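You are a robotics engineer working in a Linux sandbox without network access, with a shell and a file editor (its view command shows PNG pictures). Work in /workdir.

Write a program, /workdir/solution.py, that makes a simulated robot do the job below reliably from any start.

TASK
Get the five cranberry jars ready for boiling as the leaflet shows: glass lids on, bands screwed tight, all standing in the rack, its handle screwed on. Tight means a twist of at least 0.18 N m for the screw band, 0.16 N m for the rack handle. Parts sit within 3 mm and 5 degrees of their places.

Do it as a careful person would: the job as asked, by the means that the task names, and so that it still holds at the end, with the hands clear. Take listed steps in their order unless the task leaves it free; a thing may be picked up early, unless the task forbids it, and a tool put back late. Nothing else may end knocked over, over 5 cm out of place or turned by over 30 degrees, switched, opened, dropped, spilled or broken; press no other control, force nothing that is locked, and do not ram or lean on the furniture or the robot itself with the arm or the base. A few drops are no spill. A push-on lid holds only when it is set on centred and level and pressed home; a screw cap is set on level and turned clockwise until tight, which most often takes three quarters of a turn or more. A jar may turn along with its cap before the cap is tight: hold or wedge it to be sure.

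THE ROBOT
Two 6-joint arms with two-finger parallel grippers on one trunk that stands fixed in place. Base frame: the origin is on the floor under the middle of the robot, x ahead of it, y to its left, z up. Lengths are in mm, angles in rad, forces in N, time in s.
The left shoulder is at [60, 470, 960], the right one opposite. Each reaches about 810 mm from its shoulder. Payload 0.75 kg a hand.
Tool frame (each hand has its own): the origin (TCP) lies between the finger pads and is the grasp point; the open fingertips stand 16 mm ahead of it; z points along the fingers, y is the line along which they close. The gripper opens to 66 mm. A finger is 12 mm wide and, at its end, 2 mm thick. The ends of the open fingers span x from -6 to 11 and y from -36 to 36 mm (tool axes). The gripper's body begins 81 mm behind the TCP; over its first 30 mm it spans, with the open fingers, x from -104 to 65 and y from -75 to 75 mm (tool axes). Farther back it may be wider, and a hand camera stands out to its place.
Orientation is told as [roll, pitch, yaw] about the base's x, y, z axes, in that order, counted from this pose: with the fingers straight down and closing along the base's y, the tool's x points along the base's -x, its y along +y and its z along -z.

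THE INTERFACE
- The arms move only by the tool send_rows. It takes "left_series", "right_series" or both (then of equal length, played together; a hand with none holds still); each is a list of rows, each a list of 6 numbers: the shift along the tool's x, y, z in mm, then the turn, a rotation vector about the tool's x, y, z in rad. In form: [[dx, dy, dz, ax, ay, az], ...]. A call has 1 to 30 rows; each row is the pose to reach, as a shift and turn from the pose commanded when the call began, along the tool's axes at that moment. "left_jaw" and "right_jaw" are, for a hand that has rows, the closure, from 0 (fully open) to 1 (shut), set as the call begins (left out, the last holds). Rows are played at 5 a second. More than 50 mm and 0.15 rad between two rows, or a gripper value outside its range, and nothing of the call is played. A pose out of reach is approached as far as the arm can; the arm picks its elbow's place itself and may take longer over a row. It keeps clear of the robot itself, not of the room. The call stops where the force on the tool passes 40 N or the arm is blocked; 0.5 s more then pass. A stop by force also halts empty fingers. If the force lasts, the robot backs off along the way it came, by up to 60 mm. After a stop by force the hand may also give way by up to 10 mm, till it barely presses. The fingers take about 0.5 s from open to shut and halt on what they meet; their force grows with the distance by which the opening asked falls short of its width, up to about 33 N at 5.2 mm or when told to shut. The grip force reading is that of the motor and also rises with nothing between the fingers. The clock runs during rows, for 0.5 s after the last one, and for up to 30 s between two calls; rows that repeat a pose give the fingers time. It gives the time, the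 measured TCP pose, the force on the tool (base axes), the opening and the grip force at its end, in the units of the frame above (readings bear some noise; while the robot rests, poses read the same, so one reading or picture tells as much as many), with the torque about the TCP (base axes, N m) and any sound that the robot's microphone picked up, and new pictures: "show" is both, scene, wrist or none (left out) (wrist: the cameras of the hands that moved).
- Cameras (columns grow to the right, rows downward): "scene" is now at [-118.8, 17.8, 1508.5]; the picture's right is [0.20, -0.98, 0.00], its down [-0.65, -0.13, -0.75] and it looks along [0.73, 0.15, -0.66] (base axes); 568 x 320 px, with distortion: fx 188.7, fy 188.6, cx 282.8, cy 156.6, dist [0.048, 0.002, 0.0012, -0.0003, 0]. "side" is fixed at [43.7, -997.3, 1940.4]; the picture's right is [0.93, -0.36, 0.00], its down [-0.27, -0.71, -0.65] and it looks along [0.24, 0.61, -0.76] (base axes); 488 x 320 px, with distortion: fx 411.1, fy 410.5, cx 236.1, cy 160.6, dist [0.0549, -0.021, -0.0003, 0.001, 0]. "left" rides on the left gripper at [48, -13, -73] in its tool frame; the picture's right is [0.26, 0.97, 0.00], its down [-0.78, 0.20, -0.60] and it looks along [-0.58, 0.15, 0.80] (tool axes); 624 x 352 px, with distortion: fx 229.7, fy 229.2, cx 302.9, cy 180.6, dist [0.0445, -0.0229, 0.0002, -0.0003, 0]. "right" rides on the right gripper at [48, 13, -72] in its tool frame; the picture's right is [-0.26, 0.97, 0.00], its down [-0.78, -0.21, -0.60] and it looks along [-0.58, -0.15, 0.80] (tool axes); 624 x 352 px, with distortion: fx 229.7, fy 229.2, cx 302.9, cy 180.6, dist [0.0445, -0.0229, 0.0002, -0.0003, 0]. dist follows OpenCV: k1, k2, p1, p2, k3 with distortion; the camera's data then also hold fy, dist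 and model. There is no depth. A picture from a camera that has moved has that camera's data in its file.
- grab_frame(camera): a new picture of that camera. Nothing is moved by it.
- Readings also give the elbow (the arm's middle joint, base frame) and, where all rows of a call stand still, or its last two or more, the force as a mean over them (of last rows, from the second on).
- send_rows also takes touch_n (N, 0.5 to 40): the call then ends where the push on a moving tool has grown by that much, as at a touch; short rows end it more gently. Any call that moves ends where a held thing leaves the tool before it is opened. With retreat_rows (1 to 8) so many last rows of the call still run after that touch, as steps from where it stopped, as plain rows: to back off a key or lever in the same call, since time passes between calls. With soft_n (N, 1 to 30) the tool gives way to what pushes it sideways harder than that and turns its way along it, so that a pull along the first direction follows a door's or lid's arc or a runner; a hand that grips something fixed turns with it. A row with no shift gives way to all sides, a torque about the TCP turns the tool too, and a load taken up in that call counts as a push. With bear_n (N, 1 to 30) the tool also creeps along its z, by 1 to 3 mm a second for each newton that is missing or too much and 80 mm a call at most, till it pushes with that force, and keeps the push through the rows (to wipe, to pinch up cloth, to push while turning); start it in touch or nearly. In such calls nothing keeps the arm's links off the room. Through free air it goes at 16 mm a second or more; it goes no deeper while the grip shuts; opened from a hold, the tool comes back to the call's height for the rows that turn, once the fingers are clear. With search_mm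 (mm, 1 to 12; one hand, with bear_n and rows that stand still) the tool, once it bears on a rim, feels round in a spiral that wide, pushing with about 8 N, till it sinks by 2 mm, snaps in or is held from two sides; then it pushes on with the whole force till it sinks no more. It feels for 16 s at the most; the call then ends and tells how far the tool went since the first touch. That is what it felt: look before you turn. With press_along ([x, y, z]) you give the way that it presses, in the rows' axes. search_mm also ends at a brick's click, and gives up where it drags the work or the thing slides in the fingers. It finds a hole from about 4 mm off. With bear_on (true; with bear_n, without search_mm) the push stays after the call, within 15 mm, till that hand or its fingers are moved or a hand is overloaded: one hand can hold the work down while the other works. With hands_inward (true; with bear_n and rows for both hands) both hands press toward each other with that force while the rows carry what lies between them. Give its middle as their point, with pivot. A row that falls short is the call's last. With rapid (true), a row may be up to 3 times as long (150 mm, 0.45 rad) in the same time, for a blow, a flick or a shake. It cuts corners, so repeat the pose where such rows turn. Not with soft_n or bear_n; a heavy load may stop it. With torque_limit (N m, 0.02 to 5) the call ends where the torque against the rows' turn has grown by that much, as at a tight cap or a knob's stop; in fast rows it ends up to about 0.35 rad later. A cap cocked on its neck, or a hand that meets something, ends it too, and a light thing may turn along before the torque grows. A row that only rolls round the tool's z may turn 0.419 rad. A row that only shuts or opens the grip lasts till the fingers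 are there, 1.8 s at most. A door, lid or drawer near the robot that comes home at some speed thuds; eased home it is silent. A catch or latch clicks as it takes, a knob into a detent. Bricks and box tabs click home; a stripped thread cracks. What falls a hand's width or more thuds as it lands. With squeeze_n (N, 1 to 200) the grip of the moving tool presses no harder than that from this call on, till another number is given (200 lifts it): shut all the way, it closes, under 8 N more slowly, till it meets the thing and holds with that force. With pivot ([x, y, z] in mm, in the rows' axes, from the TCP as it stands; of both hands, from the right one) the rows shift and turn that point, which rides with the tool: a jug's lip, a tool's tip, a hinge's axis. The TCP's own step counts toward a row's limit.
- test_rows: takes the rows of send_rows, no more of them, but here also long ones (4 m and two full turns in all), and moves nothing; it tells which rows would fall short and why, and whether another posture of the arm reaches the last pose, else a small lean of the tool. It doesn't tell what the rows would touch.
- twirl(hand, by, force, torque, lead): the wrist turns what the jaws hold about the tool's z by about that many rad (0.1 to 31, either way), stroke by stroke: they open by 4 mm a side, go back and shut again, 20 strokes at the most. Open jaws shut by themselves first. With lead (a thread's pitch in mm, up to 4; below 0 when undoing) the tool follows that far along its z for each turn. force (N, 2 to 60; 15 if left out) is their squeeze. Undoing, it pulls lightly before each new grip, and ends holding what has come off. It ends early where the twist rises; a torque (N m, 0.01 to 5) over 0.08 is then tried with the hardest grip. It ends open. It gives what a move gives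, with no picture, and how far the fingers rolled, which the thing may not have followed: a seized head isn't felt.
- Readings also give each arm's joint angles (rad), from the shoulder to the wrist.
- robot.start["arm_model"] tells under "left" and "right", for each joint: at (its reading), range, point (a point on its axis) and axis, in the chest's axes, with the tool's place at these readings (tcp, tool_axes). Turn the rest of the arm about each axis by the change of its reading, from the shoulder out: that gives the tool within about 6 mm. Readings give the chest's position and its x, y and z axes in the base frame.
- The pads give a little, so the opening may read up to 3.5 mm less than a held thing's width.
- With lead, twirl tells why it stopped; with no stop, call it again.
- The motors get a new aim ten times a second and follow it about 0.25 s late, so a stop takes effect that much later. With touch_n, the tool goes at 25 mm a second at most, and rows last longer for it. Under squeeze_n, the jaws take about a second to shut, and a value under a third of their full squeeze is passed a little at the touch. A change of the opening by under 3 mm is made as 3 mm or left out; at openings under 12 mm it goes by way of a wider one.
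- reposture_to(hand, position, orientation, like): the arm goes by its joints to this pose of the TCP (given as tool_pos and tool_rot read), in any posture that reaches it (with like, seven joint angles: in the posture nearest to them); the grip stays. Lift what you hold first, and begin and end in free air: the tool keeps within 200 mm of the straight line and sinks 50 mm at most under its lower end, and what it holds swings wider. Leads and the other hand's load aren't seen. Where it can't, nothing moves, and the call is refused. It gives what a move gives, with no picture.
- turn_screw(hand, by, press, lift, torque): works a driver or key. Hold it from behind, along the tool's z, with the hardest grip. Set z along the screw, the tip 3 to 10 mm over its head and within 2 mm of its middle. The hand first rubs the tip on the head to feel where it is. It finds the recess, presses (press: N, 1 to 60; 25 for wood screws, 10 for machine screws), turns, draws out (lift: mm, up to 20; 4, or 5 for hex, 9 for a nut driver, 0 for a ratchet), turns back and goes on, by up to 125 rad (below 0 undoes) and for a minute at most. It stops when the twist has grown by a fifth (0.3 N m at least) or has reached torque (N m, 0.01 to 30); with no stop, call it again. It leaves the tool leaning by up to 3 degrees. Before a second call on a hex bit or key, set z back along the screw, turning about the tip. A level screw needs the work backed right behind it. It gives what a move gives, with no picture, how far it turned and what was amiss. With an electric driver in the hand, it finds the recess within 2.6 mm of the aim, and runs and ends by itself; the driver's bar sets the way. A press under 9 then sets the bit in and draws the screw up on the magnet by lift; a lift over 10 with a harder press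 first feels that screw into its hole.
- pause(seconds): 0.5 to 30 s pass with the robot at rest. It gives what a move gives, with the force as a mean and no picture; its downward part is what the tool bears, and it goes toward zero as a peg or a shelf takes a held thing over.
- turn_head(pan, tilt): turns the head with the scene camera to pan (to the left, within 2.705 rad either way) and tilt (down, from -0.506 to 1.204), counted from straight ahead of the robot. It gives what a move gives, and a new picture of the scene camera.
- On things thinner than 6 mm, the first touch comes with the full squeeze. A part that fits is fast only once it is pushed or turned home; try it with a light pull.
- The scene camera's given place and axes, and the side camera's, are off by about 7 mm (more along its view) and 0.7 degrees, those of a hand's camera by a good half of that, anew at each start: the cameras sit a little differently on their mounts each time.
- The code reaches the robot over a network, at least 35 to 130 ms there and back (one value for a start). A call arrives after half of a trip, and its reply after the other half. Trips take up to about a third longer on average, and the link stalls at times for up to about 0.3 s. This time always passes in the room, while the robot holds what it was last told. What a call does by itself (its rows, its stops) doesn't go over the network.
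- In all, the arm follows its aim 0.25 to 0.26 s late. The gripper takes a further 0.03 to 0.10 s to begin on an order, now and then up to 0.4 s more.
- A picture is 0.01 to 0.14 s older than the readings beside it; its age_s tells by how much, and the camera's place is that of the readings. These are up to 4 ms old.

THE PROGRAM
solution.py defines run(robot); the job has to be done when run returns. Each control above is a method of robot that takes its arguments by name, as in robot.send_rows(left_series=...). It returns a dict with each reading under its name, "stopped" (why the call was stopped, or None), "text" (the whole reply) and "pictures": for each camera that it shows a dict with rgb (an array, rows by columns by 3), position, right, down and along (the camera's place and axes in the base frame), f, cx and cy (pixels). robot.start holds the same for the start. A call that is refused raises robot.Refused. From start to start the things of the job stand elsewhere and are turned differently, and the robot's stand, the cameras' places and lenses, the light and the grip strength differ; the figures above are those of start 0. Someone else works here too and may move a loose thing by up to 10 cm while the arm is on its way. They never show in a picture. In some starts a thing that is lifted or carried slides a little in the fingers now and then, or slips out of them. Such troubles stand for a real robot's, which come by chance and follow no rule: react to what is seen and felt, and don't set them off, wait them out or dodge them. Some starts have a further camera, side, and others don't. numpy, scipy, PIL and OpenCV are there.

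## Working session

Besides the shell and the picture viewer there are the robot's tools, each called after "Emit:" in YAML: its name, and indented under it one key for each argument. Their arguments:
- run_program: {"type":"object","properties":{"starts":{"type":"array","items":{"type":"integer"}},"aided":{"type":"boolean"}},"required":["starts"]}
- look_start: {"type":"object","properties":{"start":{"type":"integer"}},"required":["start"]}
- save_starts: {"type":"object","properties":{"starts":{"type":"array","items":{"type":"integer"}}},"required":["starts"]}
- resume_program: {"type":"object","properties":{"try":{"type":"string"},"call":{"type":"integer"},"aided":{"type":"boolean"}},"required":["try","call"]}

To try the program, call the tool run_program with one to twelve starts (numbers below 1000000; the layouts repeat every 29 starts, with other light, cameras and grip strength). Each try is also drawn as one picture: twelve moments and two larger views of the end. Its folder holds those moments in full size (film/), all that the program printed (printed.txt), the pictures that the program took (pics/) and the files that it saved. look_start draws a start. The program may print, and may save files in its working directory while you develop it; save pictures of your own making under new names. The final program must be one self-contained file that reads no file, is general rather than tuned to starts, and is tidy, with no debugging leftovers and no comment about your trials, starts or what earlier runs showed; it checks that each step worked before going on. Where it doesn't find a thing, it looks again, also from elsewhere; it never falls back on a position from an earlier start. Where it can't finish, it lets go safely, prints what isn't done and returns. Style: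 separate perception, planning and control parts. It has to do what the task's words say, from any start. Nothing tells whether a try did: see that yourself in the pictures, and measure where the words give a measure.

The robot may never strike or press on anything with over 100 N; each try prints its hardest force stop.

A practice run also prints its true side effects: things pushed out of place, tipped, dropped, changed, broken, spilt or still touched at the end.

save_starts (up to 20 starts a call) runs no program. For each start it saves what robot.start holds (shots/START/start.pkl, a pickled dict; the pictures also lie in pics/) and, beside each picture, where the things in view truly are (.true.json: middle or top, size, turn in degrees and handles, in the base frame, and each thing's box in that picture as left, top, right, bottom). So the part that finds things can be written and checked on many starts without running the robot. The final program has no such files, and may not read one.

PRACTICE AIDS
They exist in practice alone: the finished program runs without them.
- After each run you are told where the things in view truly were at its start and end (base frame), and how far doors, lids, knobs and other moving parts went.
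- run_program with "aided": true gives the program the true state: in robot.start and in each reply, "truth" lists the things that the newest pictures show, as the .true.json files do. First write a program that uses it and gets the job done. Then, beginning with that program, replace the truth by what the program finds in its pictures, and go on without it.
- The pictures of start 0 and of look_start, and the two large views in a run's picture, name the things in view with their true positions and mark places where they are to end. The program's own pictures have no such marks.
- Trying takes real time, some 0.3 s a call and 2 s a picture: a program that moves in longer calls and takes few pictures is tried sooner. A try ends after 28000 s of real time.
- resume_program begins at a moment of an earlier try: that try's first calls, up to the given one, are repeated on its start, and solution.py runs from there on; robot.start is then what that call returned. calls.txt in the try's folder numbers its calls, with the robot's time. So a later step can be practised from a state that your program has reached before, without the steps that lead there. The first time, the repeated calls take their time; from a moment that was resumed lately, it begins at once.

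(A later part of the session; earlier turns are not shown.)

View /workdir/runs/021_start87/film.png

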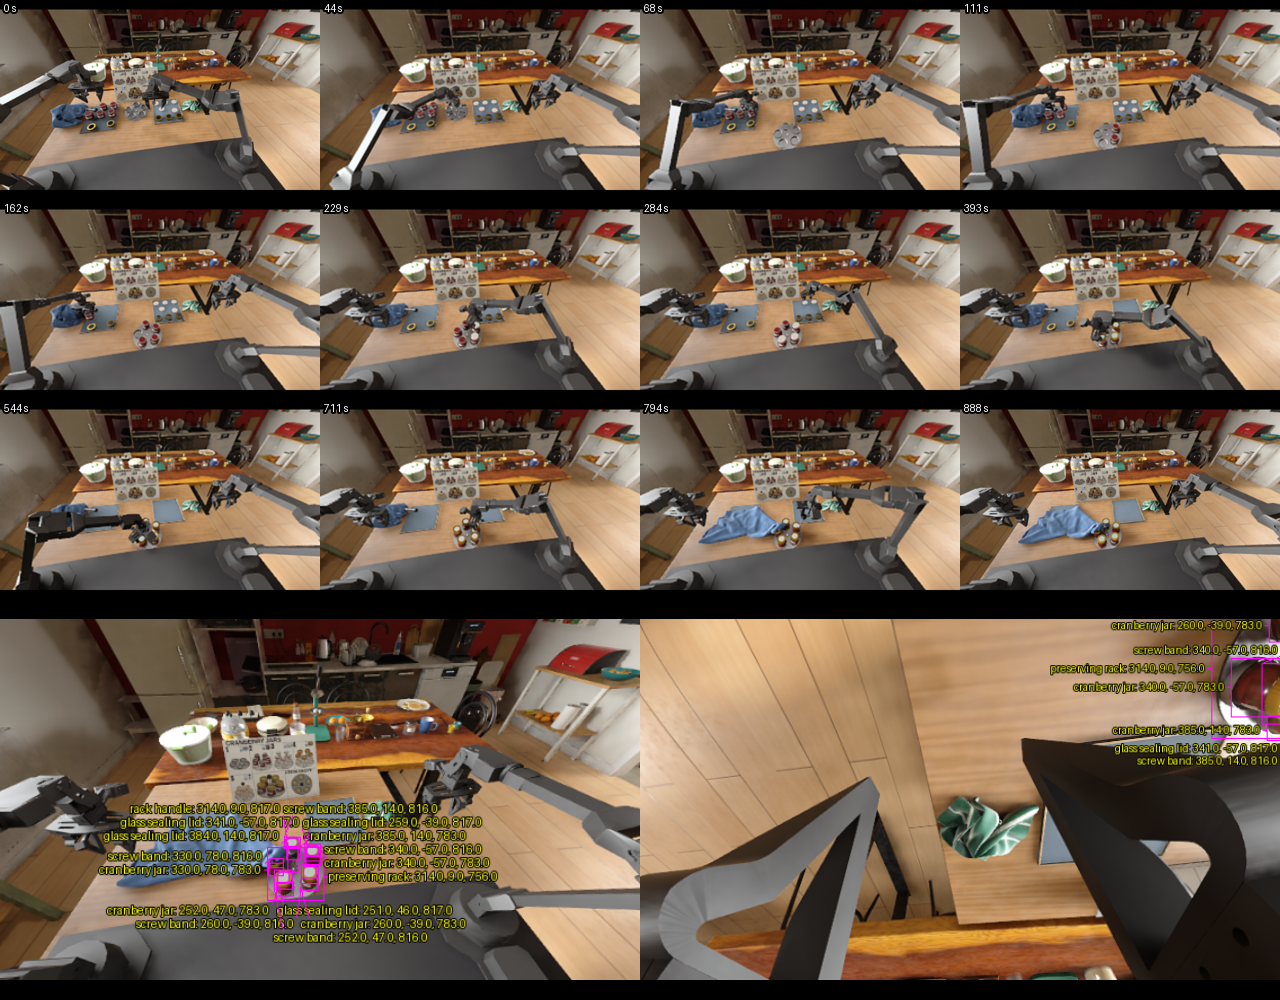

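```bash
cd /workdir && ls && wc -l src/*.py && ls runs 2>/dev/null | tail -12
```

```text
dev
pics
runs
shots
solution.py
src
start0
view
   15 src/a_head.py
  154 src/b_model.py
  302 src/c_see.py
  227 src/d_find.py
  116 src/e_world.py
  227 src/f_plan.py
  226 src/g_arm.py
  468 src/h_job.py
 1735 total
020_start1
020_start12
020_start22
020_start3
021_start87
021_start91
021_start92
021_start93
021_start94
021_start95
021_start96
021_start97
```

```bash
cd /workdir && cat src/h_job.py
```

```text
# ======================================================================================
# Control: the job
# ======================================================================================

# How far a part sinks once it is in line with its seat, the height over its seat at which it still
# counts as sunk in, and the step of the search for that line.
Fit = namedtuple("Fit", "depth margin spacing")
FITS = {JAR: Fit(17.0, 6.0, 2.5), LID: Fit(4.8, 2.2, 2.0), BAND: Fit(10.0, 4.0, 1.8), HANDLE: Fit(8.5, 4.0, 2.0)}
STUD_TOP = 22.0
STEEPEST_HOLD = 0.25  # a part that had to be taken with more lean is set down and taken anew


class Job:
    """The leaflet's steps. Each is checked, and begun anew if it did not work."""

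    def __init__(self, robot):
        state = dict(robot.start)
        self.arms = {side: Arm(robot, state, side) for side in SIDES}
        self.world = World()
        self.handle_tight = False

    def work(self):
        self.attempt(self.survey)
        self.attempt(self.draw_rack)
        while min(self.world.rack.stages) < BANDED:
            self.attempt(self.bring_part, min(self.world.rack.stages) + 1)
        for well in sorted(range(5), key=lambda well: -self.world.rack.part(well).foot[1]):
            if self.world.rack.stages[well] < TIGHT:
                self.attempt(self.tighten_band, well)
        self.attempt(self.tighten_handle, self.attempt(self.set_handle))

    def attempt(self, step, *arguments):
        reason = None
        for _ in range(7):
            try:
                if reason is not None:
                    self.free_hands()
                return step(*arguments)
            except Setback as setback:
                reason = setback
                print("Once more, as", reason)
        raise Impasse(reason)

    def unfinished(self):
        stages = self.world.rack.stages if self.world.rack else (EMPTY,) * 5
        tasks = {FILLED: "jars to stand in the rack", COVERED: "lids to put on", BANDED: "bands to put on",
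                 TIGHT: "bands to screw tight"}
        counts = {task: sum(reached < stage for reached in stages) for stage, task in tasks.items()}
        counts["handle to screw on"] = int(not self.handle_tight)
        return [f"{count} {task}" for task, count in counts.items() if count]

    # Moving about

    def way(self, arm, position, axes):
        points = hand_points(OPEN if arm.held is None else arm.width)
        if arm.held is not None:
            points = np.vstack([points, held_points(arm.held)])
        step = 34.0 if arm.held is None else 28.0
        return plan_way(arm.side, arm.joints, position, axes, points, self.world.obstacles(), step)

    def park(self, arm):
        position, axes = parking(arm.side)
        if np.linalg.norm(arm.pose[0] - position) > 40:
            arm.follow(self.way(arm, position, axes))

    def take_arm(self, side):
        """That arm, once the other one is out of its way."""
        self.park(self.arms[OTHER[side]])
        return self.arms[side]

    def look(self, arm, position, axes):
        return arm.view_after(self.way(arm, position, axes), opening=OPEN if arm.held is None else None)

    def views_around(self, first_side):
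        """Pictures of the whole table, one after the other."""
        for side in sorted(SIDES, key=lambda side: side != first_side):
            near = [view_of(side, np.array([250.0, y * OUTWARD[side], 0.0]), 230.0) for y in (330, 100)]
            for pose in lookouts(side) + near:
                yield self.look(self.take_arm(side), *pose)

    # Taking and letting go

    def take(self, arm, position, axes, grip, opening=OPEN):
        """Lower the open fingers round a thing and close them."""
        tips, start = position + axes @ FINGERTIP, arm.pose
        arm.move(position + 5 * UP, axes, step=10.0, opening=opening)
        left = arm.point(FINGERTIP)[2] - tips[2]
        for _ in range(2):
            if 1.5 < left < 11 or (left < 11 and gap(arm.point(FINGERTIP), tips) > 2.5):
                left = arm.lower(FINGERTIP, tips)
        if left < 3.5:
            arm.grip(0.0)
            if arm.holds(grip):
                return
            arm.grip(opening)
        arm.move(*start)
        raise Setback("the fingers did not get round the thing")

    def pick_up(self, arm, thing, position, axes, grip, opening=OPEN):
        self.take(arm, position, axes, grip, opening)
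        held = thing.in_frame(*arm.pose)
        held.foot[1], held.axis = 0.0, unit(held.axis * [1, 0, 1])
        arm.held, arm.held_width = held, arm.width

    def let_go(self, arm, opening=OPEN):
        """Open the fingers, draw them back and look at what they held."""
        position, axes = arm.pose
        arm.grip(opening)
        return arm.view_after(joint_line(arm.side, arm.joints, position - STAND_OFF * axes[:, 2], axes, 12.0))

    def set_aside(self, arm):
        """Stand what the hand holds on a free spot of the table. Gives it as it then stands."""
        held, obstacles = arm.held, self.world.obstacles()
        spot = free_spot(arm.side, obstacles)
        axes = plan_setting(arm.side, held, spot, obstacles)[1] if held.axis[2] < -0.5 else fingers_down(azimuth(arm.side, spot))
        points = held_points(held)
        lowest = points[(points @ axes.T)[:, 2].argmin()]
        position = spot - axes @ held.at(held.shape.height / 2) * FLAT - (axes @ lowest)[2] * UP
        arm.follow(self.way(arm, position + 30 * UP, axes))
        arm.move(position + 8 * UP, axes, step=7.0)
        arm.lower(lowest, position + axes @ lowest - 2.5 * UP)
        thing = held.from_frame(*arm.pose)
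        self.let_go(arm)
        if thing.shape is HANDLE:
            self.world.handle = thing
        else:
            self.world.loose.append(thing)
        return thing

    def free_hands(self):
        """After a setback: set down what is held, bar the upright handle, and look at the table under the hands."""
        for arm in self.arms.values():
            if arm.held is None and arm.width < OPEN - 10 and self.world.rack is not None:
                arm.grip(OPEN)
                self.world.notice(self.look(arm, *view_of(arm.side, arm.pose[0])))
            elif arm.held is not None and not (arm.held.shape is HANDLE and arm.held.axis[2] < -0.5):
                self.set_aside(arm)

    # The rack

    def survey(self):
        views = []
        for side in reversed(SIDES):
            arm, replies = self.take_arm(side), []
            for pose in lookouts(side):
                self.look(arm, *pose)
                replies.append(dict(arm.state))
            calibrate_mount(arm.calibration, [View(arm.calibration, reply) for reply in replies])
            views += [View(arm.calibration, reply) for reply in replies]
        self.world = World()
        self.world.survey(views)
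        if self.world.rack is None:
            raise Setback("the rack was not seen")

    def look_for_rack(self, arm):
        """Look for the rack from above, and if need be from around. Gives the view that shows it."""
        for offset in (0 * X, 80 * X, 80 * Y, -80 * Y):
            view = self.look(arm, *view_of(arm.side, self.world.rack.foot + offset, 230.0))
            if self.world.follow_rack(view):
                return view
        raise Setback("the rack is not where it was")

    def draw_rack(self):
        """Draw the rack by the collar of its stud out from between the trays, and turn one well away from the robot."""
        world = self.world
        arm = self.take_arm(nearer_side(world.rack.foot))
        for _ in range(3):
            expected = world.rack.foot
            position, axes = plan_rack_grasp(arm.side, expected)
            if not world.follow_rack(self.look(arm, position - 70 * axes[:, 2], axes)):
                self.look_for_rack(arm)
            elif gap(world.rack.foot, expected) < 10:
                break
        else:
            raise Setback("the rack does not keep its place")
        self.take(arm, *plan_rack_grasp(arm.side, world.rack.foot), GRIPS[RACK], opening=46.0)
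        twist = -wrap(world.rack.yaw, 0.4 * np.pi)
        axes = fingers_down(azimuth(arm.side, world.rack.foot) + twist)
        for leg in range(3):
            reached = arm.point(FINGERTIP)
            centre = (reached + (RACK_PLACE - reached) * X, RACK_PLACE, 2 * RACK_PLACE - reached)[leg]  # the drag holds the arm back
            if arm.holds(GRIPS[RACK]):
                tips = centre * FLAT + (TABLE + GRIPS[RACK].height - 1) * UP
                arm.move(tips - axes @ FINGERTIP, axes, step=14.0, swing=0.04, touching=True)
        world.rack = replace(world.rack, foot=arm.point(FINGERTIP) * FLAT + TABLE * UP, yaw=world.rack.yaw + twist)
        arm.relax()
        self.let_go(arm, 46.0)
        self.look_for_rack(arm)
        if gap(world.rack.foot, RACK_PLACE) > 18:
            raise Setback("the rack did not follow the hand")

    # Jars, lids and bands

    def next_part(self, shape):
        """The loose part of that shape that is nearest to the rack."""
        def known():
            return [thing for thing in self.world.loose if thing.shape is shape]

        views = (view for side in SIDES for view in self.views_around(side))
        while not known():
            view = next(views, None)
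            if view is None:
                raise Impasse(f"no loose {shape.name} was found")
            self.world.notice(view)
        return min(known(), key=lambda thing: gap(thing.foot, self.world.rack.foot))

    def bring_part(self, stage):
        world = self.world
        thing = self.next_part(STAGES[stage][0])
        arm = self.take_arm(nearer_side(thing.foot))
        well = choose_well(world.rack, stage, thing, arm.side)
        self.fetch(arm, thing, world.rack.part(well, stage).foot)
        if abs(arm.held.axis[0]) > STEEPEST_HOLD:
            self.fetch(arm, self.set_aside(arm), world.rack.part(well, stage).foot)
        seat = self.insert(arm, lambda: self.aim_at_well(arm, well, stage))
        self.check_part(arm, self.let_go(arm), well, stage, seat)

    def check_part(self, arm, view, well, stage, seat):
        """Count a part as in place if this view or a second one shows it so. If it sits askew, it counts as loose."""
        world = self.world
        world.advance(well, stage)
        if sits_right(world.measure_part(view, well, stage, spread([2.5, 2.5, 2.5], 0.04)), seat):
            return
        part = world.measure_part(self.look_for_rack(arm), well, stage, spread([4.0, 4.0, 3.0], 0.05))
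        if not sits_right(part, world.rack.part(well).foot):
            world.advance(well, stage - 1)
            if part is not None:
                world.loose.append(part)
            raise Setback(f"the {STAGES[stage][0].name} does not sit right")

    def fetch(self, arm, thing, seat):
        """Look at a loose part from close by, and take it if it is still there."""
        world, grasp = self.world, None
        for _ in range(4):
            before, grasp = grasp, plan_grasp(arm.side, thing, seat, world.obstacles(but=thing))
            if grasp is None:
                raise Impasse(f"a {thing.shape.name} is out of reach")
            position, axes = grasp
            if before is not None and gap(position, before[0]) < 10 and np.abs(axes - before[1]).max() < 0.25:
                break
            view = self.look(arm, position - STAND_OFF * axes[:, 2], axes)
            seen = world.measure(view, thing)
            if seen is None:
                world.loose.remove(thing)
                world.notice(view)
                world.notice(self.look(arm, *view_of(arm.side, thing.foot)))
                raise Setback(f"the {thing.shape.name} is not where it was")
            thing.foot = seen.foot
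            world.notice(view)
        self.pick_up(arm, thing, *grasp, GRIPS[thing.shape])
        world.loose.remove(thing)

    def aim_at_well(self, arm, well, stage):
        """Look at the held part and at what it is to sit on. Gives its seat."""
        world = self.world
        viewpoint = np.array([0.0, 0.0, 45.0] if stage == FILLED else [6.0, -58.0 * OUTWARD[arm.side], 50.0])
        confirmed = False
        for _ in range(4):
            expected = world.rack.part(well, stage).foot
            setting = plan_setting(arm.side, arm.held, expected, world.obstacles(but=well))
            if setting is None:
                raise Setback("the well is out of reach with this grasp")
            position, axes = setting
            view = self.look(arm, position - axes @ viewpoint, axes)
            arm.held = view.held = measure_held([view], arm.held)
            seat = world.measure_seat(view, well, stage)
            if seat is None and confirmed:
                return expected
            if seat is None:
                confirmed = world.measure_seat(self.look_for_rack(arm), well, stage) is not None
            elif gap(seat, expected) < 10:
                return seat
        raise Setback("the seat is not seen")

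    def insert(self, arm, aim):
        """Lower the held part onto the seat that `aim` finds, trying round it until the part sinks in.

        Once a whole ring of places has been tried, the lowest level that the part got to counts as its seat.
        """
        (depth, margin, spacing), lowest = FITS[arm.held.shape], np.inf
        for count, offset in enumerate(probing_pattern(spacing)):
            if count % 3 == 0:
                seat = aim()
                foot, axes = arm.held.foot, upright(arm.held, arm.pose[1])
                above = [seat + (depth + height) * UP - axes @ foot for height in (16, 7)]
                path = joint_line(arm.side, arm.joints, above[0], axes, 14.0)
                arm.follow(path + joint_line(arm.side, path[-1], above[1], axes, 5.0))
            arm.lower(foot, seat + offset + (depth - 7.5) * UP)
            for _ in range(2):
                if 1.5 < arm.point(foot)[2] - seat[2] < max(depth - 3, margin):
                    arm.lower(foot, seat + offset - 2.5 * UP)
            rest = arm.point(foot)[2] - seat[2]
            if rest < margin or (count >= 10 and rest < min(lowest + 1, margin + 3)):
                return seat
            lowest = min(lowest, rest)
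            arm.hoist(foot, seat[2] + depth + 8)
        raise Setback(f"the {arm.held.shape.name} does not sink in")

    # Screwing

    def regrip(self, arm, centre, grip):
        """Open the fingers, turn the wrist back and take hold again at the centre."""
        arm.grip(min(OPEN, grip.width + 24))
        if arm.roll_left() < 3.0:
            arm.wind_back()
        if arm.point(ON_AXIS)[2] < centre[2] - 3:
            arm.hoist(ON_AXIS, centre[2] + 6)
            arm.lower(ON_AXIS, centre)
        arm.trim(ON_AXIS, centre)
        arm.grip(0.0)
        if not arm.holds(grip):
            raise Setback("the fingers lost what they were turning")

    def screw_tight(self, arm, centre, grip, force, strokes):
        """Turn what the fingers hold until it is tight. The pressing keeps what is under it from turning along."""
        stiff = False
        for _ in range(strokes):
            if arm.roll_left() < 1.2 or arm.point(ON_AXIS)[2] < centre[2] - 4:
                self.regrip(arm, centre, grip)
            if stiff and arm.wrench(1.3 * force):
                return
            stiff = not stiff and arm.stroke(force)
        self.let_go(arm)
        raise Setback("the thread does not come tight")

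    def tighten_band(self, well):
        world = self.world
        arm = self.take_arm(nearer_side(world.rack.part(well).foot))
        for _ in range(4):
            expected = world.rack.part(well).foot
            axes = wound_back(arm.side, expected)
            view = self.look(arm, expected + (GRIPS[BAND].height + STAND_OFF) * UP - axes @ FINGERTIP, axes)
            before = world.measure_part(view, well, BANDED, spread([2.5, 2.5, 2.5], 0.02))
            if before is not None and gap(before.foot, expected) < 10:
                break
            self.look_for_rack(arm)
        else:
            raise Setback("the band is not seen on its jar")
        centre = before.foot * FLAT + (TABLE + STAGES[BANDED][1] + GRIPS[BAND].height) * UP
        self.take(arm, centre - axes @ ON_AXIS, axes, GRIPS[BAND])
        self.screw_tight(arm, centre, GRIPS[BAND], 15.0, 9)
        after = world.measure_part(self.let_go(arm), well, TIGHT, spread([2.5, 2.5, 2.5], 0.04))
        if after is None or after.foot[2] > max(before.foot[2] - 3, world.rack.part(well, TIGHT).foot[2] + 2.3):
            raise Setback("the band is not seen to have gone down its thread")
        world.advance(well, TIGHT)

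    # The handle

    def locate_handle(self):
        """The handle as it shows from above. If it is not where it was, the hands look round for it."""
        world, views = self.world, self.views_around("left")
        while True:
            if world.handle is not None:
                middle, height = world.handle.at(ROD_GRIP.height), world.handle.at(KNOB)[2] - TABLE + 130
                arm = self.take_arm(nearer_side(middle))
                if world.seek_handle([self.look(arm, *view_of(arm.side, middle, height, yaw)) for yaw in (-0.7, 0.7)]):
                    return world.handle
            view = next(views, None)
            if view is None:
                raise Setback("the handle was not found")
            world.seek_handle([view])

    def fetch_handle(self):
        """Take the handle by its knob: directly if it stands, else by way of the other hand. Gives the arm."""
        handle = self.locate_handle()
        standing = handle.axis[2] > 0.7
        arm = self.take_arm(nearer_side(handle.at(ROD_GRIP.height)))
        plan = plan_standing_grasp if standing else plan_rod_grasp
        position, axes = plan(arm.side, handle)
        view = self.look(arm, position - STAND_OFF * axes[:, 2], axes)
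        handle = track([view], handle, spread([3.0, 3.0, 1.2], 0.012, 0.0 if standing else 0.04))
        if handle is None or handle.match < 0.33:
            raise Setback("the handle is not where it was")
        self.pick_up(arm, handle, *plan(arm.side, handle), *((GRIPS[HANDLE], OPEN) if standing else (ROD_GRIP, 32.0)))
        self.world.handle = None
        arm.shift((30.0 if standing else 90.0) * UP, step=10.0)
        return arm if standing else self.hand_over(arm, self.arms[OTHER[arm.side]])

    def hand_over(self, giver, taker):
        giver.follow(self.way(giver, *plan_handover(giver.side, giver.held)))
        handle = giver.held.from_frame(*giver.pose)
        position, axes = plan_knob_grasp(taker.side, handle)
        taker.follow(self.way(taker, position - 120 * axes[:, 2], axes), opening=OPEN)
        view = taker.view_after(joint_line(taker.side, taker.joints, position - 45 * axes[:, 2], axes, 16.0))
        handle = measure_offered(view, handle, handle.at(ROD_GRIP.height), giver.pose[1][:, 1])
        position, axes = plan_knob_grasp(taker.side, handle)
        taker.move(position, axes, step=8.0)
        taker.grip(0.0)
        if not taker.holds(GRIPS[HANDLE]):
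            taker.grip(OPEN)
            taker.shift(-100 * axes[:, 2])
            self.park(taker)
            raise Setback("the knob was missed")
        held = handle.in_frame(*taker.pose)
        held.foot[1], held.axis = 0.0, unit(held.axis * [1, 0, 1])
        giver.grip(40.0)
        taker.held, taker.held_width = held, taker.width
        giver.shift(-70 * giver.pose[1][:, 2], step=15.0)
        self.park(giver)
        return taker

    def aim_at_stud(self, arm):
        """Look at the held handle over the bare table and over the rack. Gives the seat of its socket."""
        world = self.world
        for _ in range(3):
            expected, views = world.rack.foot, []
            for offset in (150 * OUTWARD[arm.side] * Y - 20 * X, 0 * X):
                spot = expected * FLAT + offset + (TABLE + 100) * UP
                axes = upright(arm.held, wound_back(arm.side, spot))
                views.append(self.look(arm, spot - axes @ arm.held.foot, axes))
            arm.held = measure_held(views, arm.held)
            if not world.follow_rack(views[-1]):
                self.look_for_rack(arm)
            elif gap(world.rack.foot, expected) < 10:
                return world.rack.foot * FLAT + (TABLE + STUD_TOP - FITS[HANDLE].depth) * UP
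        raise Setback("the stud is not seen")

    def set_handle(self):
        """Set the handle on the stud. It is let go only once a light pull shows that its thread has caught."""
        arm = next((arm for arm in self.arms.values() if arm.held is not None), None) or self.fetch_handle()
        seat = self.insert(arm, lambda: self.aim_at_stud(arm))
        arm.stroke(7.0)
        height = arm.point(ON_AXIS)[2]
        arm.hoist(ON_AXIS, height + 13, touching=True)
        if arm.point(ON_AXIS)[2] > height + 3.5:
            raise Setback("the handle's thread has not caught")
        arm.relax()
        self.world.handle = Thing(HANDLE, seat)
        self.let_go(arm)
        return arm

    def tighten_handle(self, arm):
        world = self.world
        for _ in range(4):
            world.handle.foot = world.rack.foot * FLAT + world.handle.foot[2] * UP
            centre, axes = world.handle.at(GRIPS[HANDLE].height), wound_back(arm.side, world.rack.foot)
            if not world.follow_rack(self.look(arm, centre + STAND_OFF * UP - axes @ ON_AXIS, axes)):
                self.look_for_rack(arm)
            if gap(world.rack.foot, centre) < 4:
                break
        self.take(arm, centre - axes @ ON_AXIS, axes, GRIPS[HANDLE])
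        self.screw_tight(arm, centre, GRIPS[HANDLE], 7.0, 12)
        self.let_go(arm)
        self.handle_tight = True

    def leave(self):
        """Set down what is still held, and take the hands clear."""
        for arm in sorted(self.arms.values(), key=lambda arm: abs(arm.pose[0][1])):
            try:
                if arm.held is not None:
                    self.set_aside(arm)
                arm.grip(OPEN)
                self.park(arm)
            except (Setback, arm.robot.Refused) as reason:
                print(f"The {arm.side} hand could not be taken clear: {reason}")


def run(robot):
    job = Job(robot)
    try:
        job.work()
    except (Impasse, robot.Refused) as reason:
        print("Stopping, as", reason)
    job.leave()
    left = job.unfinished()
    print("Not done: " + ", ".join(left) if left else "Done: five closed jars stand in the rack, and its handle is on.")
```

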